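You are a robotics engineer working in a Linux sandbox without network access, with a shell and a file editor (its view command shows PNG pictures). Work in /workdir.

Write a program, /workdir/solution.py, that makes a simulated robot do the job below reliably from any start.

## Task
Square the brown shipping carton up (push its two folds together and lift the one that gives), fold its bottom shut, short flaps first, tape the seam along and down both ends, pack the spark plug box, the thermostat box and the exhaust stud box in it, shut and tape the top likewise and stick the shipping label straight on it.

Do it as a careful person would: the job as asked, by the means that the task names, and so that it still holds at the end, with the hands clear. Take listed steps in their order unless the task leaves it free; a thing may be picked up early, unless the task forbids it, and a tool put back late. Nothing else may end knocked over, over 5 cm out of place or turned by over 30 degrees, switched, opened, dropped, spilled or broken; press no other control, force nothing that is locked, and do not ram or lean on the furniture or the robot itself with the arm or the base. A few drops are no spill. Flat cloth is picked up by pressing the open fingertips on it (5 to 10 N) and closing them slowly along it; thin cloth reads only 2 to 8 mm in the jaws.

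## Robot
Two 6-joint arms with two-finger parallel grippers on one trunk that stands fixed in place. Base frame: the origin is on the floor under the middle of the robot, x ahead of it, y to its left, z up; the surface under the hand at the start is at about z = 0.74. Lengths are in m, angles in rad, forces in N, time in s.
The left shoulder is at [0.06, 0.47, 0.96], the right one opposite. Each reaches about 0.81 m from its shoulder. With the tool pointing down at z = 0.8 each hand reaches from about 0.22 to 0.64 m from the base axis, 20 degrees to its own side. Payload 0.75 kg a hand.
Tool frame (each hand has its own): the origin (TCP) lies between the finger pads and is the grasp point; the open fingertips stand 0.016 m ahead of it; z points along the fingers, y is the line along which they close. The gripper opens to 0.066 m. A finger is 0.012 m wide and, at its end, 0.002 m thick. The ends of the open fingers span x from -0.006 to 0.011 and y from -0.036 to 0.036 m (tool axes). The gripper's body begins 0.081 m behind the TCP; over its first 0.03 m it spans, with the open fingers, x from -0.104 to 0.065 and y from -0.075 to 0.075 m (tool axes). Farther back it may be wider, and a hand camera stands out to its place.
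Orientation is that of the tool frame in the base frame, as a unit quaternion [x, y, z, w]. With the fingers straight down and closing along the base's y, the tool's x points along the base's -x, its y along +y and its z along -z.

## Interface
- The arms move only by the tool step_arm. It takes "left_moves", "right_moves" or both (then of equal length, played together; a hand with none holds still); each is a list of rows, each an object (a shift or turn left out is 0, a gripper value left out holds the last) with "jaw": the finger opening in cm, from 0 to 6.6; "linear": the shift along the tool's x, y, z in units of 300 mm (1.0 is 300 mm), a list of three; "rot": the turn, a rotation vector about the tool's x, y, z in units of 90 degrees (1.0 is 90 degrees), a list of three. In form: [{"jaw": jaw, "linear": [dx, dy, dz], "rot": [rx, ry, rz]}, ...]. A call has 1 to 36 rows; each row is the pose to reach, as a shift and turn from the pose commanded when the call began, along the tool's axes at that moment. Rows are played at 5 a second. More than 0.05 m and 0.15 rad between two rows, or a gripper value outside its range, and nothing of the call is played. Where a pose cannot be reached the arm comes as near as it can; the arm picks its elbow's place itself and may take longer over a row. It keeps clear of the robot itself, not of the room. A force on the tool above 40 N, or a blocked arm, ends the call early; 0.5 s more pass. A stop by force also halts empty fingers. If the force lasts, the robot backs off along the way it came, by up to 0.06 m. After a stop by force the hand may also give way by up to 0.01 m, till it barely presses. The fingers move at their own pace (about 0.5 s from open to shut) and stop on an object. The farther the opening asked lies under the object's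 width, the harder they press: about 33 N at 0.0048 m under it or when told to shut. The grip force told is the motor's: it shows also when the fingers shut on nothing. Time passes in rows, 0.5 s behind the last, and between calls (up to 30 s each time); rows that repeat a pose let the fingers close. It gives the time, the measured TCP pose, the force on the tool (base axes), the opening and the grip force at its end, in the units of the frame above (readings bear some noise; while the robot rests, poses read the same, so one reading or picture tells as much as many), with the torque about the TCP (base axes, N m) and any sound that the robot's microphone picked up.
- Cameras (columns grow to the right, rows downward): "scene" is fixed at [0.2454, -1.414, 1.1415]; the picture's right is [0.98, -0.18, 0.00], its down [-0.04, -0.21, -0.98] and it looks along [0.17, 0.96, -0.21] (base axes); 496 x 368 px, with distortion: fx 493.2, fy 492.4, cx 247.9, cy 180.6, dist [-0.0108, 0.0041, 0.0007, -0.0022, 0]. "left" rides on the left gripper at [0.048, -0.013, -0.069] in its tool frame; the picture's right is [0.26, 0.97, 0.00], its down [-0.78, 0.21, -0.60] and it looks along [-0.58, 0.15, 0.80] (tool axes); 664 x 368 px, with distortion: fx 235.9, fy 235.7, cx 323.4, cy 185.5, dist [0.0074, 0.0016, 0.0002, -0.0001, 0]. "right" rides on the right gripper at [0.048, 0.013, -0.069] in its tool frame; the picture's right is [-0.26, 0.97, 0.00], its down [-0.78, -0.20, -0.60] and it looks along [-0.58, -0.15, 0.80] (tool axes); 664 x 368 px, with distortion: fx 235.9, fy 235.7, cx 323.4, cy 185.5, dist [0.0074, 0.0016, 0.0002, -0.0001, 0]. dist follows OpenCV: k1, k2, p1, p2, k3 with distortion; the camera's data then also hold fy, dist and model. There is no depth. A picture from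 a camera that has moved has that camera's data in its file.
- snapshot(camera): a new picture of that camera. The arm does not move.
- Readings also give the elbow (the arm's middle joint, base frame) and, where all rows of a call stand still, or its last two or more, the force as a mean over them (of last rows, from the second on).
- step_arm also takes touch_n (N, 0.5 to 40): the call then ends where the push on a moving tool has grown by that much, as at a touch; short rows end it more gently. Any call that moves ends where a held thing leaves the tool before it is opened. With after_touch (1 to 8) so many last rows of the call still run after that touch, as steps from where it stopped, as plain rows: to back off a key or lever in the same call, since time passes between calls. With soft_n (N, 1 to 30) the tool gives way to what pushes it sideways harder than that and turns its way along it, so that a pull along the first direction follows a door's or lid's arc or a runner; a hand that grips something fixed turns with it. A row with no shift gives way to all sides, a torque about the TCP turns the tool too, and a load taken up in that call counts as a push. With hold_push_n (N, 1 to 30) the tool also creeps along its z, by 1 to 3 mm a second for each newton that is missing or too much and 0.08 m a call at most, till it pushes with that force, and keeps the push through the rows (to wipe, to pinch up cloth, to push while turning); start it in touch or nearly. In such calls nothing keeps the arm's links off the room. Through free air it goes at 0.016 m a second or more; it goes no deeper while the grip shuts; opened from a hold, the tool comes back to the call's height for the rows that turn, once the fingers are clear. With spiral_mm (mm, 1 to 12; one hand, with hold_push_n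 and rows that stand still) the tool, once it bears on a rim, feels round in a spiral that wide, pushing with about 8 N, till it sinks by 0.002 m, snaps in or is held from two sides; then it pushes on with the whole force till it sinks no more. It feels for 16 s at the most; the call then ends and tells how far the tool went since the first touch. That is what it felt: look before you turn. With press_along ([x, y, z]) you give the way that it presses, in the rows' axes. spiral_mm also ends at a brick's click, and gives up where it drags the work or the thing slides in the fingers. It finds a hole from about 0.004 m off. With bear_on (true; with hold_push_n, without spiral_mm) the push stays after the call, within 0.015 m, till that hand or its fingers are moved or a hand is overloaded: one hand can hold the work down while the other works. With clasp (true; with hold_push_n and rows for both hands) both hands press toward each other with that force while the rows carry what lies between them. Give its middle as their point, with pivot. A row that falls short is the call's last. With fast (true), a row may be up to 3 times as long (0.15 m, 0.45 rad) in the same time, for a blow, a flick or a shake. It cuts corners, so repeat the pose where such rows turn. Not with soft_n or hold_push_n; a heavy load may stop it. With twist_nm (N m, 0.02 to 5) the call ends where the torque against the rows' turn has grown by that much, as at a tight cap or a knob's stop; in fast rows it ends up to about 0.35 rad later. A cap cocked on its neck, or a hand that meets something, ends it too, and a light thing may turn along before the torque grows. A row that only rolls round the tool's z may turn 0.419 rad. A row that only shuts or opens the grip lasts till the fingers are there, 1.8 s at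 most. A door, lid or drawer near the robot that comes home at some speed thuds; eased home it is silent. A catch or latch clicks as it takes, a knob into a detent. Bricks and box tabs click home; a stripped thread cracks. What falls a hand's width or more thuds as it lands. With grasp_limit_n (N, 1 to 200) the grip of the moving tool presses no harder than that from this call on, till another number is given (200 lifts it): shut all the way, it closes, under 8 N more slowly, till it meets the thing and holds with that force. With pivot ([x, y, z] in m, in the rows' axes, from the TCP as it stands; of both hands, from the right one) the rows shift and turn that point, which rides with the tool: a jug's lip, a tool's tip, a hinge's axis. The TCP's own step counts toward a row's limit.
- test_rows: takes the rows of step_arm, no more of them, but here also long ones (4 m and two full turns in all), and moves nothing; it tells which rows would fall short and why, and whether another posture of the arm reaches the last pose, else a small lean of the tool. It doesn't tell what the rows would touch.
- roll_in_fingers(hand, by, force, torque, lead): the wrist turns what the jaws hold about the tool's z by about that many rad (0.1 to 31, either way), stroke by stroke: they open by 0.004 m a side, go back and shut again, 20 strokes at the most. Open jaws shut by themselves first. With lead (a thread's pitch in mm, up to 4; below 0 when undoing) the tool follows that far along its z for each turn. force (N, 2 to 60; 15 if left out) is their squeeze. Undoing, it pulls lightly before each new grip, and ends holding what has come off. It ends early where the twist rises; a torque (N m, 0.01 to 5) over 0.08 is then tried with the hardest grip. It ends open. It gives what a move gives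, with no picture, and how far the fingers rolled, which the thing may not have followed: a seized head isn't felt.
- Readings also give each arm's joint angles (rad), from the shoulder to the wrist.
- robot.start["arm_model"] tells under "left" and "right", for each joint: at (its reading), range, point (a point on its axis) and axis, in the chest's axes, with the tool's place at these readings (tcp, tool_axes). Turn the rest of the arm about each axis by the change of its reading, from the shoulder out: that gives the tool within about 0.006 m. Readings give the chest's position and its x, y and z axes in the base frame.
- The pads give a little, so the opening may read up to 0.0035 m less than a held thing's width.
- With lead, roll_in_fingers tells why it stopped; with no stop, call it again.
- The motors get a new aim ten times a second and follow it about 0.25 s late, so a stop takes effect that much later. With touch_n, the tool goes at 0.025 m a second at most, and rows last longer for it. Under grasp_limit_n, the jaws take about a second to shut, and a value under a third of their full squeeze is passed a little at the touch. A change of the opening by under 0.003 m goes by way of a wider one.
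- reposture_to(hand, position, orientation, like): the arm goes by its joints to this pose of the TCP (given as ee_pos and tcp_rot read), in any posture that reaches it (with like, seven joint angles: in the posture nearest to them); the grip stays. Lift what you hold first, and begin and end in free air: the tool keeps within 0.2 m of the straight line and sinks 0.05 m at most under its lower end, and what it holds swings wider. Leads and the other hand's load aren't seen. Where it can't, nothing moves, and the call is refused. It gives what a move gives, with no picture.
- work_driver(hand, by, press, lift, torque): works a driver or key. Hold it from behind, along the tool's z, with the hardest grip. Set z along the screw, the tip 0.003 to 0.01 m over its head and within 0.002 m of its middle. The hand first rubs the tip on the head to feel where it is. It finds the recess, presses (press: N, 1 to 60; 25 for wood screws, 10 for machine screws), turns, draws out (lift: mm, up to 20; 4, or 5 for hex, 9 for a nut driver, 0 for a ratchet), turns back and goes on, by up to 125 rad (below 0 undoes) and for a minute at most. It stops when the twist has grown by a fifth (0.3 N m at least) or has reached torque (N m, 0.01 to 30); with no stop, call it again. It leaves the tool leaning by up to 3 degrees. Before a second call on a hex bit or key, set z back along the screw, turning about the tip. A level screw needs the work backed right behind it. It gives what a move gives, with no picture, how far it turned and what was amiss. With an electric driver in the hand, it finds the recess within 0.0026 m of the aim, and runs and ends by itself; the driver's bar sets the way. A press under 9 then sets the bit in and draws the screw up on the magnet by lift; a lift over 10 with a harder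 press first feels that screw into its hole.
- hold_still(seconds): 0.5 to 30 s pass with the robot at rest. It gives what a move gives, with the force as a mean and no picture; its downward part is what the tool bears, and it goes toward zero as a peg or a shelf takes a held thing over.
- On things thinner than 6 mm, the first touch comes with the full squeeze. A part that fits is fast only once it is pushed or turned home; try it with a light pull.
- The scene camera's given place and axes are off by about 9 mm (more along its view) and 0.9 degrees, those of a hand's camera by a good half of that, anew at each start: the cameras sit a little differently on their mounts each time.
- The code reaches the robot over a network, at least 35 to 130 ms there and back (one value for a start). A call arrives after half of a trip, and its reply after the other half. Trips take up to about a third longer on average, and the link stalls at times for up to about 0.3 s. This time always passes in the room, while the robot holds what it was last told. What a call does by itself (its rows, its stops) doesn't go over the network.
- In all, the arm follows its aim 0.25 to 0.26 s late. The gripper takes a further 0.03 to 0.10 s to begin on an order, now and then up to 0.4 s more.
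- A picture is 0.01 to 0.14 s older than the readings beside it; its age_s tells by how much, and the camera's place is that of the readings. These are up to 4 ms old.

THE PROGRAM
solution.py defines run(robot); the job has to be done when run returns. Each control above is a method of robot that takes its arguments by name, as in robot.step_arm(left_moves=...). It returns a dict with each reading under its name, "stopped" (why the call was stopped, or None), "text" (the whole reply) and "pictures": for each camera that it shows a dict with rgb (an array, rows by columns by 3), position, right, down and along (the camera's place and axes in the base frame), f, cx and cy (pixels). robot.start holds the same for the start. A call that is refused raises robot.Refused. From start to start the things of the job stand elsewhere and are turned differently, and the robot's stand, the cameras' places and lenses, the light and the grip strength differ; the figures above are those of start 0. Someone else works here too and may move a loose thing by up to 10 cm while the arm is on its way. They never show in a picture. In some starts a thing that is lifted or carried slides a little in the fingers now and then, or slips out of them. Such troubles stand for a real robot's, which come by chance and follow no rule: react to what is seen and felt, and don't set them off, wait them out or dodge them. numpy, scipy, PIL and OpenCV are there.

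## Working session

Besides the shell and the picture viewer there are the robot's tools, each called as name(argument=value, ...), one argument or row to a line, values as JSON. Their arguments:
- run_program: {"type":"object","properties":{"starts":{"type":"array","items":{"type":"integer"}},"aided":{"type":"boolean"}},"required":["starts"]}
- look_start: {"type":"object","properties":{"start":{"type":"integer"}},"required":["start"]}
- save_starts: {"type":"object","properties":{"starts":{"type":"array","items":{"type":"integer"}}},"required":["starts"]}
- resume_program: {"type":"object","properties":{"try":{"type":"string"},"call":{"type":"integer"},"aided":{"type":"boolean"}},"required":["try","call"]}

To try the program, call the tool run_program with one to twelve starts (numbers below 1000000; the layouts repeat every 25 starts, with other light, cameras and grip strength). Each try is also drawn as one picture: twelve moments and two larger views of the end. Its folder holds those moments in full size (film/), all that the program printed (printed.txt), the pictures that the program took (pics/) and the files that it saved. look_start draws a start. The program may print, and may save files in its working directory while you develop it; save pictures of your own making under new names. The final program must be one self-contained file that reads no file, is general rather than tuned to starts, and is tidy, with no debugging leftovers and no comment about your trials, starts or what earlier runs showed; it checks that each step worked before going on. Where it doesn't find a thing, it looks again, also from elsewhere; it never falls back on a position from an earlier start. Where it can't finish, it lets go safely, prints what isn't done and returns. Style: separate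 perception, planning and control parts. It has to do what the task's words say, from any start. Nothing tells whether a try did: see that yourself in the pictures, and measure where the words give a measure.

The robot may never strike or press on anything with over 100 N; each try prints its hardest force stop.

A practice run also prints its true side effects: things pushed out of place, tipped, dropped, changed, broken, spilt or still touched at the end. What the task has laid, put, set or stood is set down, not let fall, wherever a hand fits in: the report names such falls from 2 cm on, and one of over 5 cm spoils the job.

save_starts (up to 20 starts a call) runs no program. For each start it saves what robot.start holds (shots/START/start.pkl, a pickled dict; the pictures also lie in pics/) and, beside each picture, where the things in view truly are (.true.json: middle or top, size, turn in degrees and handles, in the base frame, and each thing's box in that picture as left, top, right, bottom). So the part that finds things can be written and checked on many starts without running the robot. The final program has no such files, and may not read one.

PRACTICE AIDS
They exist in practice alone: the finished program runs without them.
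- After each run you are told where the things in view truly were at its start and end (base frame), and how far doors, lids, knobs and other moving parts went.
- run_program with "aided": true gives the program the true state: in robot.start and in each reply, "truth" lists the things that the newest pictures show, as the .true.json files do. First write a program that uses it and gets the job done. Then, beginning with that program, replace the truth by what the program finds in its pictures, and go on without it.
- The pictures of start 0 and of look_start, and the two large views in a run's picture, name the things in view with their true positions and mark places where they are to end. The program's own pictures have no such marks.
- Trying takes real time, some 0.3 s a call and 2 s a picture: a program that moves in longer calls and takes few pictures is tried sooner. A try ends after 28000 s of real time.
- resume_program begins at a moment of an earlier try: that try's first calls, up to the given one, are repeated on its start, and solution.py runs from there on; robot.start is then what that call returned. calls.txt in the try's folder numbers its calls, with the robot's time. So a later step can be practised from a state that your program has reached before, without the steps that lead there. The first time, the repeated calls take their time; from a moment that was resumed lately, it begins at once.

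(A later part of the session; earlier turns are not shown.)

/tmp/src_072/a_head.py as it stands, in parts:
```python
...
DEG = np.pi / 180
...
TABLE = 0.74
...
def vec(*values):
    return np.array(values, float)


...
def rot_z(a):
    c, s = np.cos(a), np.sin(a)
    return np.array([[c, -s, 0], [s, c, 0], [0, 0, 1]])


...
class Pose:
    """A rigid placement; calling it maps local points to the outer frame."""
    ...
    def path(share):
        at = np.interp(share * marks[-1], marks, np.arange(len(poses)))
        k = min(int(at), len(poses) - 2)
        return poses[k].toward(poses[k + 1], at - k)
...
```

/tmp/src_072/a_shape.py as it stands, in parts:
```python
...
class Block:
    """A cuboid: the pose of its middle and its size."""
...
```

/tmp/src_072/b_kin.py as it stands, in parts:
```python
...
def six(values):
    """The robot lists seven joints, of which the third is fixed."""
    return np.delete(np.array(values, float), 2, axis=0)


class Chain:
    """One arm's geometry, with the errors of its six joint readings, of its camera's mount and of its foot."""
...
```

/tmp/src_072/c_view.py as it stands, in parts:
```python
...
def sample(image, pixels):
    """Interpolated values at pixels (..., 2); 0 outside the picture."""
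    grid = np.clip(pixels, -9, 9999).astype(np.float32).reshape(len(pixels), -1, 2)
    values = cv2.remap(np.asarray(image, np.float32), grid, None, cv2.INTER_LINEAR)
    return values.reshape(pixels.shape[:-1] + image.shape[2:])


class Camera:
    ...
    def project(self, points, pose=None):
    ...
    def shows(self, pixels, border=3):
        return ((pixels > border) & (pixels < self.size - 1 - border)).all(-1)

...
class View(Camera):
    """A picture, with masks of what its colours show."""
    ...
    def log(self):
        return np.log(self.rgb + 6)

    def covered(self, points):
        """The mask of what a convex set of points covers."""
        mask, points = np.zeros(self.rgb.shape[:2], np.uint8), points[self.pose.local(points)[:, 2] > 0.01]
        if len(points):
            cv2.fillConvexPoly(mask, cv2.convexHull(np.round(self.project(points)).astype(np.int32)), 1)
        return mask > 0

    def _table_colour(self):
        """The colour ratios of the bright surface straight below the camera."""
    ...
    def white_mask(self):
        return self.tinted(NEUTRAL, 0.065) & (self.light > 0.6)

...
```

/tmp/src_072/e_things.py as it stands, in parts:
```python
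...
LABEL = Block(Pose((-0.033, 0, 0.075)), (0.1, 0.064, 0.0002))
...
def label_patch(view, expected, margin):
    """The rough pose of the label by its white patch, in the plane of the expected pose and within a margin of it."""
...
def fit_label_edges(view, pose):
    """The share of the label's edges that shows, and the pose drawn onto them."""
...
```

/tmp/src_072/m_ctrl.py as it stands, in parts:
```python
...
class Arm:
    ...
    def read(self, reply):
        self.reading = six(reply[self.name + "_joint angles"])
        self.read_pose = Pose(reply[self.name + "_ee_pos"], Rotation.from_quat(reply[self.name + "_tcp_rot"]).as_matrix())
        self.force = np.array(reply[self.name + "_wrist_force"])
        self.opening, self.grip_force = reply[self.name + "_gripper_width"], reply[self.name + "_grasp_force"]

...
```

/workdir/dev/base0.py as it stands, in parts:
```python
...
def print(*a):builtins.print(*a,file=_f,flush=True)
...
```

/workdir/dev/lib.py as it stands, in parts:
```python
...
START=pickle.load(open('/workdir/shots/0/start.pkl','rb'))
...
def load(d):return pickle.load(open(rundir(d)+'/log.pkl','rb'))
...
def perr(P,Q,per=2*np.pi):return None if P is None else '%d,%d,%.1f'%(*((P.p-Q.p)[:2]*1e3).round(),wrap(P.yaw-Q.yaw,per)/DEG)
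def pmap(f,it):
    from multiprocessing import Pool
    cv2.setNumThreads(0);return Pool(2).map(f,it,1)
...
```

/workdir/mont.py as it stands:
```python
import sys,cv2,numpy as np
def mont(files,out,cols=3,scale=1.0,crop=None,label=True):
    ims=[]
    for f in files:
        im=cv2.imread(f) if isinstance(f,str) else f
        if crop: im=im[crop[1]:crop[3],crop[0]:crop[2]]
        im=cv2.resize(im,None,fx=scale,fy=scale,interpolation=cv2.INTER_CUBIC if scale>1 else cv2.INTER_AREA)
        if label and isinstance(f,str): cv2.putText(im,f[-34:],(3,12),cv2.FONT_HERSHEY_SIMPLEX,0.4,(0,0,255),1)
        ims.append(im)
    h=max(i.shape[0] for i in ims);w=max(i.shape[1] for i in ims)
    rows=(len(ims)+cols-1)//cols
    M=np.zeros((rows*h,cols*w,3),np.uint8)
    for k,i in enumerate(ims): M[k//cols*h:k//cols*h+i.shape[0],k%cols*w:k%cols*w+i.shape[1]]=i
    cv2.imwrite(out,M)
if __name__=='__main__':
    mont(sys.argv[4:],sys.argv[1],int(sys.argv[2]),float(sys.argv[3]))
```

View /tmp/v.png

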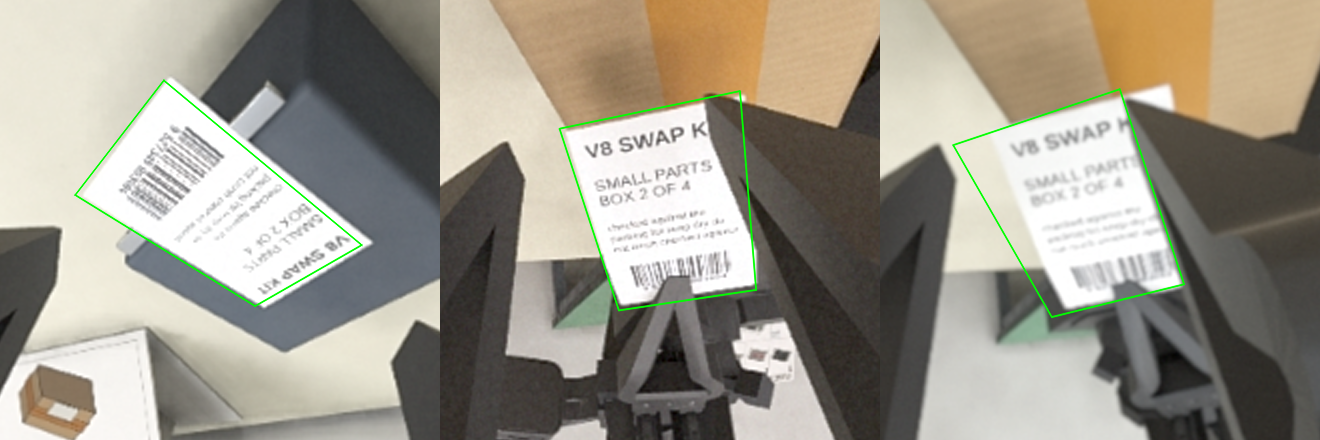

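```bash
cd /workdir; cat src/m_ctrl.py
```

```text
# =============================================================================
# Control
# =============================================================================

ROW_TIME, ROWS_A_CALL = 0.2, 36
FAST, BRISK, SLOW, CREEP = 0.2, 0.12, 0.06, 0.025
TURN_RADIUS, LEAST_BEND = 0.3, 0.07


class Blocked(Failure):
    """A move was stopped or fell short."""


class Arm:
    """One arm's aim and the command that leads its soft, sticking joints there."""

    def __init__(self, name, start):
        self.name = name
        self.chain = Chain(name, start)
        self.read(start)
        self.jaw = JAW_OPEN
        self.let_go()
        self.lead = np.array([[-2.5, -50, -7, -3, -3.5, -2], [2.5, 11, 7, 3, 3.5, 2]]) * 1e-3
        self.sent = self.read_pose
        self.aim_where_it_is()

    def read(self, reply):
        self.reading = six(reply[self.name + "_joint angles"])
        self.read_pose = Pose(reply[self.name + "_ee_pos"], Rotation.from_quat(reply[self.name + "_tcp_rot"]).as_matrix())
        self.force = np.array(reply[self.name + "_wrist_force"])
        self.opening, self.grip_force = reply[self.name + "_gripper_width"], reply[self.name + "_grasp_force"]

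    def aim_where_it_is(self):
        self.queued = self.sent
        self.goal = self.reading.copy()
        self.sense = np.zeros(6)

    @property
    def pose(self):
        return self.chain.tool(self.reading + self.chain.errors[:6])

    @property
    def joints(self):
        return self.goal + self.chain.errors[:6]

    @property
    def aim(self):
        return self.chain.tool(self.joints)

    @property
    def lag(self):
        return self.aim.p - self.pose.p

    @property
    def loaded(self):
        return len(self.load.rows) > 0

    @property
    def has_lost_hold(self):
        return self.held_width is not None and self.opening < self.held_width / 2

    def let_go(self):
        self.load, self.held_width = Spheres(), None

    def row(self, pose, jaw):
        step = self.sent.inverse() @ pose
        return {"jaw": round(100 * jaw, 3), "linear": (step.p / 0.3).tolist(), "rot": (rot_vector(step.R) / (90 * DEG)).tolist()}

    def _lead_scale(self):
        """Lifting the shoulder takes the more lead the farther out the wrist is."""
        scale = np.ones((2, 6))
        scale[0, 1] = np.hypot(*(self.chain.links(self.goal)[1] - self.chain.shoulder)[:2])
        return scale

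    def command(self, joints):
        """Take these joint angles as the aim; gives the pose to command for them."""
        goal = joints - self.chain.errors[:6]
        self.sense = np.clip(self.sense + (goal - self.goal) / 0.0012, -1, 1)
        self.goal = goal
        back, forth = self.lead * self._lead_scale()
        return self.chain.tool(goal + back + (forth - back) * (self.sense + 1) / 2) - self.chain.errors[12:]

    def learn(self, gain):
        """After a move in free air, adapt the leads to how far the joints have stayed behind."""
        behind, scale = np.clip(self.goal - self.reading, -0.03, 0.03), self._lead_scale()
        for j in np.flatnonzero(np.abs(self.sense) > 0.9):
            way = int(self.sense[j] > 0)
            self.lead[way, j] += gain * behind[j] / scale[way, j]
            if j > 2:
                self.lead[1 - way, j] += 0.7 * gain * behind[j]

    @property
    def bend(self):
        return np.sign(self.joints[4])

    def track(self, path):
        """A path as a function from its share to joint angles. It is a Route, a Pose to reach in a straight line,
        a list of such Poses, or a function from the share to a Pose, which is joined from the present aim."""
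        if isinstance(path, Route):
            return path
        if isinstance(path, (Pose, list)):
            path = polyline([self.aim] + (path if isinstance(path, list) else [path]))
        bend, offset = self.bend, self.aim.p - path(0).p
        return lambda share: self.reach(path(share) + (1 - share) * offset, bend)

    def reach(self, pose, bend):
        """Joint angles for a pose; where the wrist would pass a limit, the tool is turned a little about the vertical."""
        for turn in sorted(range(-6, 7), key=abs):
            joints = self.chain.solve(Pose(pose.p, rot_z(turn * DEG) @ pose.R), bend)
            if joints is not None and np.abs(joints - self.joints).max() < 250 * DEG:
                return joints
        raise Failure(f"the {self.name} arm cannot reach {np.round(pose.p, 3)}")

    def ready_for(self, poses, bend=None):
        """Joint angles for the first pose, in a posture from which the further ones can follow."""
        if not bend or self.chain.ease(poses, bend) == -np.inf:
            ease, bend = self.chain.best_bend(poses, self.bend)
            if ease == -np.inf:
                raise Failure(f"the {self.name} arm cannot work at {np.round(poses[0].p, 3)}")
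        return self.chain.solve(poses[0], bend)


class Controller:
    """Plays paths of true tool poses on the robot and takes its pictures."""

    def __init__(self, robot):
        self.robot = robot
        self.left, self.right = self.arms = [Arm(name, robot.start) for name in ("left", "right")]
        self.rows = []
        self.heard = ""

    def _call(self, control, **arguments):
        try:
            reply = control(**arguments)
        except self.robot.Refused as refusal:
            self.halt()
            raise Failure(str(refusal)) from None
        for arm in self.arms:
            arm.read(reply)
        self.heard += str(reply.get("heard", ""))
        return reply

    def halt(self):
        self.rows = []
        for arm in self.arms:
            arm.aim_where_it_is()

    def look(self, arm):
        self.play()
        return View(self.robot.snapshot(camera=arm.name)["pictures"][arm.name], arm.chain, arm.reading)

    def queue(self, paths, speed=BRISK, jaws=None):
        """Add rows for paths that run together, {arm: path}, easing in and out."""
        tracks = {arm: arm.track(path) for arm, path in paths.items()}
        shares = np.linspace(0, 1, 49)
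        steps = np.full(48, 1e-9)
        for arm, track in tracks.items():
            joints = np.array([track(share) for share in shares])
            if np.abs(np.diff(np.vstack([arm.joints, joints]), axis=0)).max() > 0.7:
                raise Failure(f"the {arm.name} wrist would have to flip")
            poses = [arm.chain.tool(q) for q in joints]
            steps = np.max([steps, [stride(a, b) for a, b in zip(poses, poses[1:])],
                            0.15 * np.abs(np.diff(joints, axis=0)).max(1)], 0)
        marks = np.concatenate([[0], np.cumsum(steps)])
        count = int(np.ceil(marks[-1] / (speed * ROW_TIME))) + (2 if marks[-1] > 0.012 else 0)
        pace = np.minimum(1, np.minimum(np.arange(1, count + 1) / 2, np.arange(count, 0, -1) ** 1.5 / 6))
        for arm, jaw in (jaws or {}).items():
            arm.jaw = jaw
        for share in np.interp(np.cumsum(pace) / pace.sum() * marks[-1], marks, shares):
            self._add_row({arm: self._command(arm, track(share)) for arm, track in tracks.items()})

    def _command(self, arm, joints):
        """Rows cannot take the wrist through its straight position, so it hops over that."""
        bend = joints[4] - arm.chain.errors[4]
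        joints[4] += np.copysign(max(abs(bend), LEAST_BEND), bend) - bend
        if bend * arm.goal[4] < 0:
            self._reposture(arm, joints)
        return arm.command(joints)

    def _reposture(self, arm, joints):
        self.play()
        pose = arm.sent = arm.queued = arm.command(joints)
        self._call(self.robot.reposture_to, hand=arm.name, position=pose.p.tolist(), like=np.insert(arm.goal, 2, 0).tolist(),
                   orientation=Rotation.from_matrix(pose.R).as_quat().tolist())

    def _add_row(self, commands):
        gaps = [arm.queued.gap(pose) for arm, pose in commands.items()]
        parts = 1 + int(max([max(shift / 0.049, turn / 0.148) for shift, turn in gaps], default=0))
        for k in range(parts, 0, -1):
            for arm, pose in commands.items():
                arm.queued = arm.queued.toward(pose, 1 / k)
            self.rows.append([(arm.queued, arm.jaw) for arm in self.arms])

    def play(self, **options):
        """Play the queued rows. Where the robot wrongly takes a thing to have left a hand, they go on."""
        while self.rows:
            rows = self.rows[:ROWS_A_CALL]
            moves = {arm.name + "_moves": [arm.row(*row) for row in column] for arm, column in zip(self.arms, zip(*rows))}
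            reply = self._call(self.robot.step_arm, **moves, **options)
            stop = reply["stopped"] or ""
            for arm, (pose, _) in zip(self.arms, rows[-1]):
                arm.sent = arm.read_pose if stop else pose
            slip = re.search(r"row (\d+).*left the tool", stop)
            del self.rows[:max(1, int(slip[1]) - 1) if slip else ROWS_A_CALL]
            short = [arm for arm in self.arms if any(key.startswith(arm.name + " hand out of reach") for key in reply)]
            troubles = [stop] if stop and not slip else [f"the {arm.name} arm has fallen short" for arm in short]
            for arm in self.arms:
                if arm.has_lost_hold:
                    arm.let_go()
                    troubles.append(f"the {arm.name} hand has lost its hold")
            if any(troubles):
                self.halt()
                for arm in short:  # the robot's aim is now unknown, so it is set anew
                    with suppress(Failure):
                        self._reposture(arm, arm.joints)
                raise Blocked(troubles[-1])

    def move(self, paths, speed=BRISK, jaws=None, **options):
        self.queue(paths, speed, jaws)
        self.play(**options)

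    def travel(self, paths, speed=FAST, jaws=None, within=None):
        """A move through free air; with a tolerance, it is corrected until the tools are within it."""
        self.move(paths, speed, jaws)
        for _ in range(3):
            for arm in paths:
                arm.learn(0.8 if within else 0.4)
            paths = [arm for arm in paths if within and arm.pose.gap(arm.aim)[0] > within]
            if not paths:
                break
            for arm in paths:
                behind = arm.goal - arm.reading
                arm.sense = np.where(np.abs(behind) > 0.002, np.sign(behind), arm.sense)
            self._add_row({arm: arm.command(arm.joints) for arm in paths})
            self.play()

    def press(self, paths, rounds, speed=SLOW):
        """A move against a load. The aim keeps its lead on the path, and gains as much as the tool stays behind."""
        leads = {arm: arm.aim.p - path(0).p for arm, path in paths.items()}
        self.move({arm: lambda share, arm=arm: paths[arm](share) + leads[arm] for arm in paths}, speed)
        for _ in range(rounds):
            self.move({arm: path(1) + np.clip(arm.lag, -0.025, 0.025) for arm, path in paths.items()}, CREEP)

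    def pause(self, seconds):
        for _ in range(round(seconds / ROW_TIME)):
            self._add_row({})
        self.play()

    def grip(self, arm, jaw):
        """Set the fingers' opening, which lets go of what they hold."""
        arm.jaw = jaw
        arm.let_go()
        self.pause(0.4)

    def seize(self, arm, what, width, within, jaw):
        """Shut the fingers on a thing of this width; if they miss it, they open again to jaw."""
        self.grip(arm, 0.0)
        if abs(arm.opening - width) > within:
            self.grip(arm, jaw)
            raise Failure(f"the fingers missed the {what}")
        arm.held_width = arm.opening


class Pilot(Controller):
    """Takes the hands from place to place, round the things of the world."""

    def __init__(self, robot, world):
        super().__init__(robot)
        self.world = world

    def go(self, ways, speed=FAST, jaws=None, within=None, bend=None):
        """Bring each arm to the first of its poses, {arm: poses}, in a posture that suits them all."""
        for arm, jaw in (jaws or {}).items():
            arm.jaw = jaw
        goals = {arm: arm.ready_for(poses, bend) for arm, poses in ways.items()}
        for stage in plan_routes(self.arms, goals, self.world.obstacles()):
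            self.travel(stage, speed, within=within)

    def begin(self, ways, speed=FAST, jaws=None, within=None, bend=None):
        """Like go, with an idle arm taken out of the way."""
        self.go({**{arm: [rest_pose(arm.chain)] for arm in self.arms}, **ways}, speed, jaws, within, bend)

    def retreat(self, arms, back, up):
        """Draw the tools back along their axes and up, or as much of that as they can."""
        for share in (1, 0.6, 0.3):
            goals = {arm: arm.aim + share * (up * EZ - back * arm.aim.R[:, 2]) for arm in arms}
            if all(arm.chain.ease([arm.aim, goal], arm.bend) > -np.inf for arm, goal in goals.items()):
                return self.move(goals)

    def touch_table(self, poses):
        """Lower the fingertips onto the table at these poses; gives how much higher than planned each met it."""
        self.travel({arm: pose + 0.014 * EZ for arm, pose in poses.items()}, BRISK, within=0.001)
        for depth in (0.002, 0.005):
            with suppress(Blocked):
                self.move({arm: pose - depth * EZ for arm, pose in poses.items() if arm.force[2] < 18}, CREEP)
        return [(arm.pose.p - pose.p)[2] for arm, pose in poses.items()]

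    def clasp(self, plan, squeeze):
        """Close both hands on a thing until together they stay this far behind their aims; gives the aims' gap."""
        self.travel({arm: plan.clasp(arm, 0, 0.012) + 0.008 * EZ for arm in self.arms}, BRISK, within=0.002)
        self.queue({arm: plan.clasp(arm, 0, 0.01) for arm in self.arms}, SLOW)
        inward, gap = unit(plan.clasp(self.left, 0, 0).p - plan.clasp(self.left, 0, 0.01).p), 0.003 - squeeze / 2
        for _ in range(6):
            self.move({arm: plan.clasp(arm, 0, gap) for arm in self.arms}, CREEP)
            missing = squeeze - (self.left.lag - self.right.lag) @ inward
            if abs(missing) < 0.0025:
                return gap
            gap -= missing / 2
        raise Failure("the carton is not between the hands")
```

```bash
cd /workdir; cat > /tmp/c12.py <<'E'
exec(open('/workdir/dev/lib.py').read())
def note(*a):pass
D=pickle.load(open('/tmp/labels.pkl','rb'))
for d,k,v,E,t in D:
    P=Pose(t['centre'],rot_z((t['yaw']+90)*DEG))
    if k!='H':
        r=label_patch(v,E,.014 if k=='F' else .03)
        sh,F=fit_label_edges(v,E)
        m=v.covered(Block(F,LABEL.size*.9).edges);px=v.rgb[m];px=px[px.min(1)>np.percentile(px.min(1),50)]
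        tb=v.rgb[v.table_mask]
        print(d[-7:],k,'rough',perr(r,P,np.pi),'| %.2f %s'%(sh,perr(F,P,np.pi)),'paper',np.median(px,0).round(),'white share %.2f'%v.white_mask[m].mean(),'table',np.percentile(tb,95,axis=0).round())
E
python3 /tmp/c12.py
```

```text
start43 F rough -1,5,-1.3 | 1.00 0,4,-0.4 paper [238. 235. 233.] white share 0.99 table [206. 199. 180.]
start43 C rough 2,1,-0.2 | 1.00 -1,1,0.3 paper [213. 219. 220.] white share 0.98 table [187. 187. 169.]
start45 F rough 0,8,-2.5 | 0.96 1,0,-0.5 paper [254. 254. 250.] white share 1.00 table [244. 226. 198.]
start45 C rough 0,-1,-3.6 | 1.00 0,-2,0.2 paper [255. 255. 255.] white share 1.00 table [244. 235. 211.]
start46 F rough -1,-2,0.8 | 0.98 1,0,0.3 paper [215. 200. 180.] white share 1.00 table [182. 164. 128.]
start46 C rough -1,-2,0.1 | 1.00 0,-4,0.0 paper [218. 215. 201.] white share 0.98 table [196. 187. 153.]
start47 F rough -1,1,0.2 | 0.99 -1,1,0.2 paper [199. 206. 204.] white share 1.00 table [170. 168. 144.]
start47 C rough 1,-3,-0.6 | 1.00 0,-2,0.3 paper [224. 210. 190.] white share 0.99 table [194. 175. 138.]
start48 F rough 0,0,-1.2 | 1.00 1,-1,-0.2 paper [254. 246. 237.] white share 0.98 table [235. 221. 193.]
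start48 C rough 0,0,-3.1 | 1.00 -1,-2,-0.0 paper [219. 226. 232.] white share 0.99 table [200. 202. 187.]
start49 F rough -2,4,-2.0 | 1.00 -2,3,-1.0 paper [248. 247. 246.] white share 1.00 table [210. 202. 180.]
start49 C rough 3,-3,-1.0 | 1.00 0,-2,-0.3 paper [246. 243. 241.] white share 0.99 table [221. 212. 188.]
start52 F rough 1,1,-1.2 | 0.99 2,1,-0.4 paper [205. 205. 199.] white share 1.00 table [192. 185. 161.]
start52 C rough 1,2,0.6 | 1.00 1,0,0.6 paper [254. 254. 254.] white share 0.98 table [234. 224. 199.]
start54 F rough -1,4,-1.3 | 0.99 0,3,-0.5 paper [254. 254. 239.] white share 1.00 table [233. 221. 184.]
start54 C rough 1,2,-0.4 | 1.00 -2,2,-0.2 paper [254. 249. 242.] white share 0.99 table [246. 232. 202.]
start57 F rough 0,4,-0.2 | 0.95 1,1,0.4 paper [226. 222. 215.] white share 1.00 table [198. 188. 163.]
start57 C rough 2,-2,-0.0 | 1.00 1,-1,0.4 paper [247. 248. 254.] white share 0.98 table [223. 217. 198.]
start62 F rough -1,3,-1.2 | 0.98 0,2,-0.5 paper [233. 225. 218.] white share 0.98 table [211. 197. 169.]
start62 C rough 0,0,-0.5 | 1.00 -2,0,0.6 paper [224. 207. 189.] white share 1.00 table [197. 174. 140.]
start63 F rough -3,11,-1.8 | 0.98 1,1,-0.4 paper [216. 227. 236.] white share 1.00 table [194. 201. 192.]
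start63 C rough 2,-2,-0.5 | 1.00 -1,-1,0.3 paper [243. 251. 252.] white share 0.99 table [211. 216. 197.]
start65 F rough 1,5,-1.2 | 0.95 2,2,-0.4 paper [234. 235. 234.] white share 0.99 table [201. 197. 176.]
start65 C rough 3,0,-0.1 | 1.00 3,-2,0.1 paper [219. 217. 217.] white share 0.98 table [187. 181. 161.]
start68 F rough -1,4,-1.6 | 1.00 0,2,-0.7 paper [233. 224. 206.] white share 1.00 table [216. 201. 165.]
start68 C rough 0,3,0.1 | 1.00 -1,1,0.8 paper [235. 237. 236.] white share 1.00 table [201. 194. 169.]
start73 F rough -2,1,-0.5 | 1.00 -1,1,-0.1 paper [242. 237. 221.] white share 1.00 table [220. 209. 175.]
start73 C rough 5,-1,-0.2 | 1.00 3,0,0.2 paper [184. 184. 179.] white share 0.96 table [161. 156. 134.]
start74 F rough 0,2,-0.9 | 1.00 0,2,-0.8 paper [222. 222. 221.] white share 0.98 table [188. 182. 162.]
start74 C rough 5,-4,0.7 | 1.00 3,-3,0.2 paper [209. 213. 215.] white share 1.00 table [183. 181. 162.]
start75 F rough 1,0,-1.5 | 1.00 3,0,-0.6 paper [255. 255. 254.] white share 1.00 table [255. 242. 212.]
start75 C rough 1,-1,-0.1 | 1.00 1,-1,-0.2 paper [254. 247. 240.] white share 1.00 table [234. 219. 191.]
start76 F rough -1,3,-1.7 | 0.99 0,1,-0.5 paper [232. 234. 223.] white share 0.98 table [201. 197. 165.]
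start76 C rough 0,0,-0.3 | 1.00 0,0,-0.0 paper [236. 243. 235.] white share 0.98 table [207. 207. 175.]
start78 F rough 2,0,0.1 | 1.00 3,0,-0.1 paper [241. 240. 238.] white share 0.99 table [217. 211. 188.]
start78 C rough 3,-3,-0.0 | 1.00 0,-2,0.4 paper [233. 230. 226.] white share 0.99 table [210. 202. 181.]
start80 F rough 1,1,0.2 | 1.00 3,-1,0.0 paper [228. 229. 225.] white share 1.00 table [205. 200. 174.]
start80 C rough 3,-1,1.6 | 1.00 1,-1,-0.2 paper [220. 231. 226.] white share 0.98 table [195. 199. 172.]
start81 F rough None | 0.99 2,1,-1.0 paper [227. 226. 227.] white share 0.10 table [207. 204. 201.]
start81 F rough None | 0.99 0,3,-0.9 paper [254. 254. 254.] white share 0.12 table [229. 226. 222.]
start81 F rough None | 0.99 1,1,-1.1 paper [255. 255. 255.] white share 0.03 table [252. 251. 248.]
start83 F rough -5,8,-2.1 | 0.99 1,-1,-0.0 paper [252. 245. 240.] white share 1.00 table [236. 222. 198.]
start83 C rough 4,-6,0.1 | 1.00 -1,-4,-0.0 paper [254. 254. 254.] white share 0.95 table [253. 251. 243.]
start85 F rough None | 0.99 0,-1,-0.9 paper [253. 255. 255.] white share 0.48 table [221. 236. 219.]
start85 F rough 1,1,-1.7 | 1.00 2,-1,-0.8 paper [243. 254. 255.] white share 0.78 table [211. 224. 208.]
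start85 C rough 2,-2,-0.0 | 1.00 -1,-2,0.4 paper [239. 242. 241.] white share 0.98 table [218. 215. 194.]
start88 F rough 0,3,-2.6 | 0.98 2,1,-0.2 paper [214. 207. 201.] white share 0.99 table [201. 188. 165.]
start88 C rough 2,-2,-0.7 | 1.00 -1,-1,0.0 paper [254. 254. 254.] white share 0.97 table [249. 239. 231.]
start89 F rough -2,2,-0.8 | 0.99 -1,1,-0.5 paper [245. 242. 240.] white share 1.00 table [222. 215. 198.]
start89 C rough 0,-3,-2.5 | 1.00 1,-1,-0.2 paper [255. 255. 255.] white share 0.99 table [239. 235. 227.]
```

```bash
cd /workdir; cat > /tmp/c13.py <<'E'
exec(open('/workdir/dev/lib.py').read())
def job(d):
    L=pickle.load(open(d+'/log.pkl','rb'));o=[]
    for e in L:
        for h,p in e['r']['pictures'].items():
            if h!='scene' and len(o)<22:o.append((h,p,six(e['state'][h+'_joint angles'])))
    return d[-11:],L[-1]['white'],L[-1]['errors'],o
D=pmap(job,sorted(glob.glob('/workdir/runs/07[0-2]_start*')))
pickle.dump(D,open('/tmp/first.pkl','wb'))
ims=[]
for d,W,_,o in D:
    s=''
    for h in('left','right'):
        ws=[]
        for hh,p,q in o:
            if hh==h:
                c=Chain(h,START);View(p,c,q);ws.append(c.white)
        ws=np.array(ws);s+=' %s used %s med %s sd %s'%(h,W[h].round(3),np.median(ws,0).round(3),ws[:8].std(0).round(3))
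    print(d,s)
    if d[-2:] in('81','85'):
        ims.append(np.hstack([p['rgb'][...,::-1] for h,p,q in o if h=='left'][:2]))
cv2.imwrite('/tmp/v.png',np.vstack(ims))
E
python3 /tmp/c13.py
```

```text
070_start37  left used [-0.103 -0.039] med [ 0.056 -0.209] sd [0.081 0.099] right used [ 0.003 -0.055] med [ 0.003 -0.062] sd [0.005 0.012]
071_start43  left used [ 0.028 -0.107] med [ 0.03  -0.107] sd [0.048 0.065] right used [-0.003 -0.1  ] med [-0.002 -0.104] sd [0.053 0.063]
071_start45  left used [ 0.07  -0.142] med [ 0.073 -0.146] sd [0.053 0.069] right used [ 0.038 -0.11 ] med [ 0.037 -0.117] sd [0.003 0.007]
071_start46  left used [ 0.105 -0.244] med [ 0.105 -0.245] sd [0.002 0.005] right used [ 0.043 -0.197] med [ 0.051 -0.215] sd [0.006 0.012]
071_start47  left used [ 0.007 -0.146] med [ 0.009 -0.157] sd [0.002 0.008] right used [ 0.099 -0.228] med [ 0.106 -0.244] sd [0.004 0.009]
071_start48  left used [ 0.062 -0.135] med [ 0.064 -0.136] sd [0.001 0.007] right used [-0.007 -0.085] med [-0.004 -0.094] sd [0.05  0.072]
071_start49  left used [ 0.036 -0.118] med [ 0.039 -0.119] sd [0.004 0.008] right used [ 0.042 -0.116] med [ 0.046 -0.13 ] sd [0.048 0.06 ]
071_start52  left used [ 0.039 -0.145] med [ 0.041 -0.151] sd [0.053 0.074] right used [ 0.04  -0.114] med [ 0.045 -0.124] sd [0.005 0.012]
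071_start54  left used [ 0.05  -0.188] med [ 0.054 -0.197] sd [0.012 0.015] right used [ 0.061 -0.142] med [ 0.064 -0.162] sd [0.004 0.01 ]
071_start57  left used [ 0.052 -0.148] med [ 0.054 -0.148] sd [0.036 0.067] right used [ 0.026 -0.088] med [ 0.031 -0.095] sd [0.004 0.006]
071_start62  left used [ 0.056 -0.147] med [ 0.066 -0.157] sd [0.004 0.005] right used [ 0.116 -0.211] med [ 0.123 -0.216] sd [0.057 0.072]
071_start63  left used [-0.035 -0.06 ] med [-0.035 -0.062] sd [0.045 0.059] right used [-0.02  -0.098] med [-0.021 -0.104] sd [0.002 0.011]
071_start65  left used [ 0.023 -0.119] med [ 0.023 -0.119] sd [0.003 0.009] right used [ 0.032 -0.112] med [ 0.033 -0.113] sd [0.054 0.065]
072_start68  left used [ 0.074 -0.207] med [ 0.076 -0.205] sd [0.055 0.073] right used [ 0.032 -0.125] med [ 0.037 -0.145] sd [0.006 0.011]
072_start73  left used [ 0.049 -0.181] med [ 0.05  -0.181] sd [0.056 0.065] right used [ 0.034 -0.145] med [ 0.036 -0.15 ] sd [0.06  0.071]
072_start74  left used [ 0.033 -0.118] med [ 0.035 -0.123] sd [0.002 0.005] right used [ 0.01  -0.103] med [ 0.015 -0.112] sd [0.005 0.014]
072_start75  left used [ 0.066 -0.151] med [ 0.068 -0.153] sd [0.003 0.005] right used [ 0.027 -0.101] med [ 0.032 -0.123] sd [0.013 0.017]
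072_start76  left used [ 0.021 -0.175] med [ 0.024 -0.184] sd [0.017 0.019] right used [ 0.003 -0.161] med [ 0.005 -0.172] sd [0.024 0.019]
072_start78  left used [ 0.031 -0.128] med [ 0.035 -0.128] sd [0.003 0.004] right used [ 0.037 -0.117] med [ 0.042 -0.139] sd [0.051 0.068]
072_start80  left used [ 0.027 -0.143] med [ 0.028 -0.143] sd [0.03  0.053] right used [-0.016 -0.139] med [-0.014 -0.145] sd [0.066 0.072]
072_start81  left used [ 0.012 -0.047] med [ 0.022 -0.107] sd [0.004 0.02 ] right used [-0.    -0.077] med [ 0.004 -0.094] sd [0.067 0.082]
072_start83  left used [ 0.065 -0.131] med [ 0.063 -0.126] sd [0.003 0.011] right used [ 0.005 -0.084] med [ 0.013 -0.095] sd [0.048 0.069]
072_start85  left used [-0.059 -0.079] med [-0.06  -0.069] sd [0.001 0.008] right used [ 0.012 -0.105] med [ 0.012 -0.108] sd [0.    0.004]
072_start88  left used [ 0.069 -0.153] med [ 0.07 -0.15] sd [0.001 0.007] right used [ 0.028 -0.076] med [ 0.048 -0.1  ] sd [0.008 0.015]
072_start89  left used [ 0.03  -0.116] med [ 0.03  -0.114] sd [0.047 0.065] right used [ 0.017 -0.087] med [ 0.02  -0.102] sd [0.048 0.067]
```

View /tmp/v.png

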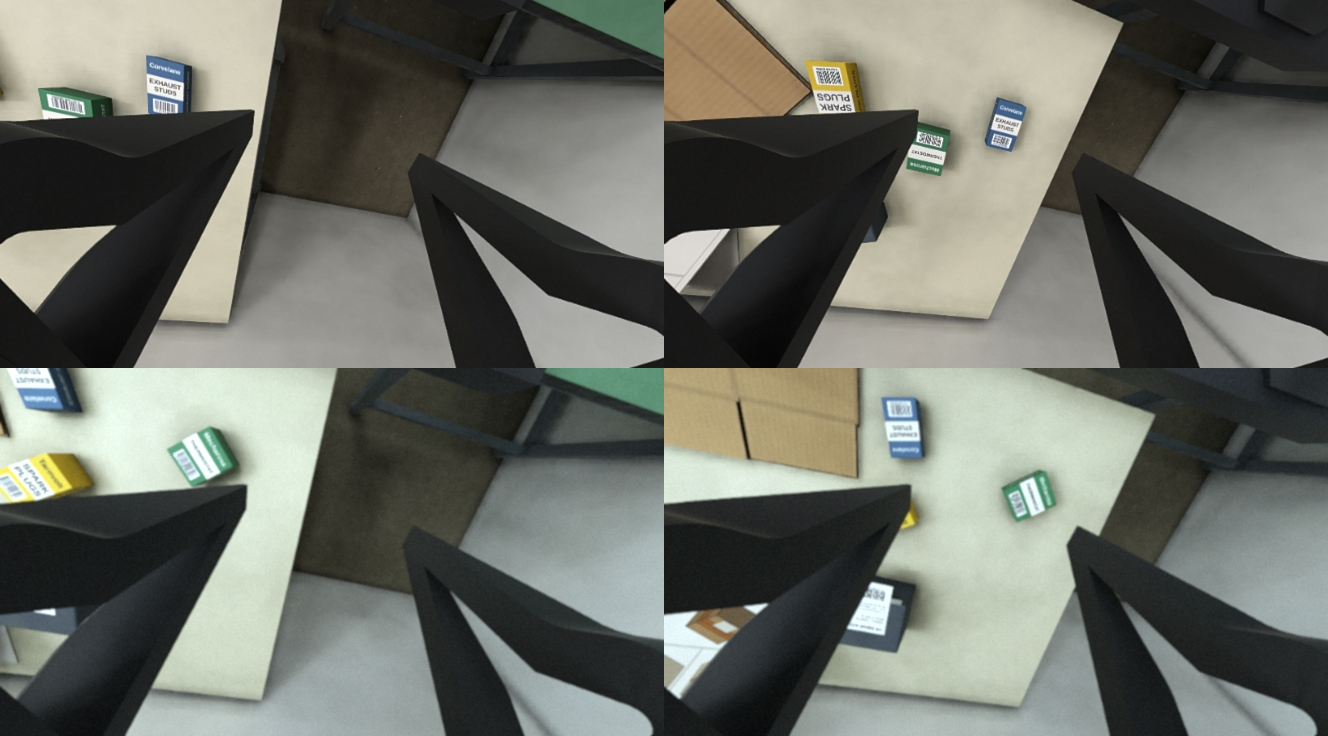

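```bash
cd /workdir; grep -n "white\b\|\.white" src/*.py dev/*.py | grep -v white_mask | cut -c1-170; ls runs | sed 's/_start.*//' | uniq -c | tail -22 | tr '\n' ' '; cat > /tmp/c14.py <<'E'
exec(open('/workdir/dev/lib.py').read())
def job(d):
    try:L=pickle.load(open(d+'/log.pkl','rb'))
    except Exception: return None
    if not os.path.exists(d+'/ck_0.pkl'):return None
    o=[]
    for e in L:
        for h,p in e['r']['pictures'].items():
            if h!='scene' and len(o)<22:o.append((h,p,six(e['state'][h+'_joint angles'])))
    return d[-11:],L[-1]['white'],L[-1]['errors'],o
ds={d.split('start')[1]:d for d in sorted(glob.glob('/workdir/runs/0[5-7]*_start*')) if os.path.exists(d+'/ck_0.pkl') and os.path.exists(d+'/log.pkl')}
D=[x for x in pmap(job,list(ds.values())) if x]
pickle.dump(D,open('/tmp/first.pkl','wb'));print(len(D))
E
time python3 /tmp/c14.py; df -h /tmp /workdir | cat
```

```text
src/b_kin.py:30:        self.white = None
src/c_view.py:85:        if chain.white is None:
src/c_view.py:86:            chain.white = self._table_colour()
src/c_view.py:111:        return cv2.GaussianBlur(log[..., ::2] - log[..., 1:2] - self.chain.white.astype(np.float32), (0, 0), 0.8)
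src/e_things.py:152:    """The sloping leaflet at the back of the table as a Block, found by its white lower margin; or None."""
src/e_things.py:353:    """The rough pose of the label by its white patch, in the plane of the expected pose and within a margin of it."""
dev/fing.py:16:        ch=Chain(h,s);ch.white=vec(0,0);v=View(s['pictures'][h],ch,None);im=np.clip(v.log[...,1],np.log(40),np.log(110))
dev/harness.py:19:            if JOB: e['aim'] = {a.name: a.joints for a in JOB.arms}; e['errors'] = {a.name: a.chain.errors.copy() for a in JOB.arms}; e['white'] = {a.na
dev/harness_old.py:19:            if JOB: e['aim'] = {a.name: a.joints for a in JOB.arms}; e['errors'] = {a.name: a.chain.errors.copy() for a in JOB.arms}; e['white'] = {
dev/lib.py:13:    white=None;name='scene'
dev/lib.py:15:        U,_,V=np.linalg.svd(np.c_[p['right'],p['down'],p['along']]);s.P=Pose(p['position'],U@V);s.white=vec(0.03,-.15)
dev/lib.py:19:    for h in ch:ch[h].errors=np.r_[L[-1]['errors'][h],0,0,0][:15];ch[h].white=L[-1]['white'][h]
      1 051       1 052       1 053       1 054       2 055       2 056       1 057       1 058       1 059       2 060       1 061       1 062       1 063       1 064       1 065       4 066       1 067       8 068       1 069       1 070      12 071      12 072 42
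Filesystem      Size  Used Avail Use% Mounted on
/dev/vda        252G   19G   63G  23% /
/dev/vda        252G   19G   63G  23% /
real	0m7.442s
user	0m4.794s
sys	0m2.199s
```

```bash
cd /workdir; cat > /tmp/c15.py <<'E'
exec(open('/workdir/dev/lib.py').read())
D=pickle.load(open('/tmp/first.pkl','rb'))
def est(V,xs=(.3,.56),ys=(-.6,.15),pc=(60,90)):
    x,y=np.meshgrid(np.arange(*xs,.005),np.arange(*ys,.005));P=np.stack([x,y,0*x+TABLE],-1);o=[]
    for v in V:
        px=v.project(P);val=sample(v.log,px)[v.shows(px)]
        lo,hi=np.percentile(val[:,1],pc);o.append(val[(val[:,1]>=lo)&(val[:,1]<=hi)])
    r,g,b=np.vstack(o).T
    w=vec(np.median(r-g),np.median(b-g));return w,np.mean(np.hypot(r-g-w[0],b-g-w[1])<.035),np.median(np.exp(np.maximum(r,g)))-6
R=[]
for d,W,_,o in D:
    for h in('left','right'):
        c=Chain(h,START);V=[View(p,c,q) for hh,p,q in o if hh==h]
        ref=np.median([v._table_colour() for v in V[:8]],0)
        row=[np.linalg.norm(c.white-ref)]
        for vs,kw in((V[1:2],dict(pc=(75,95))),(V[:2],dict(pc=(75,95))),(V[:2],dict(pc=(85,97))),(V[:2],dict(pc=(80,95),xs=(.3,.62)))):
            w,sh,lv=est(vs,**kw);row+=[np.linalg.norm(w-ref),sh]
        R.append(row+[lv])
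        if max(row[0],*row[1::2])>.025 or min(row[2::2])<.7:print(d,h,np.round(row,3),round(lv))
R=np.array(R);print(R.max(0),R.min(0),R.mean(0))
E
python3 /tmp/c15.py
```

```text
055_start28 right [0.039 0.006 0.918 0.003 0.973 0.028 0.922 0.013 0.977] 211
068_start36 left [0.006 0.014 0.615 0.003 0.676 0.004 0.788 0.005 0.73 ] 170
068_start37 left [0.01  0.008 0.62  0.003 0.739 0.005 0.948 0.003 0.774] 184
072_start75 right [0.025 0.003 0.953 0.003 0.953 0.01  0.986 0.007 0.984] 214
072_start81 left [0.059 0.005 0.923 0.002 0.938 0.002 0.956 0.002 0.953] 190
072_start88 right [0.032 0.008 0.969 0.013 0.97  0.025 0.987 0.016 0.98 ] 242
[  0.0594   0.0159   0.9956   0.0183   0.9964   0.0276   0.9982   0.0193   0.9992 246.811 ] [  0.0002   0.0003   0.6149   0.0002   0.6759   0.0003   0.7491   0.0003   0.7301 143.3931] [  0.011    0.0055   0.9068   0.0048   0.9026   0.0074   0.9471   0.0056   0.9346 198.0707]
```

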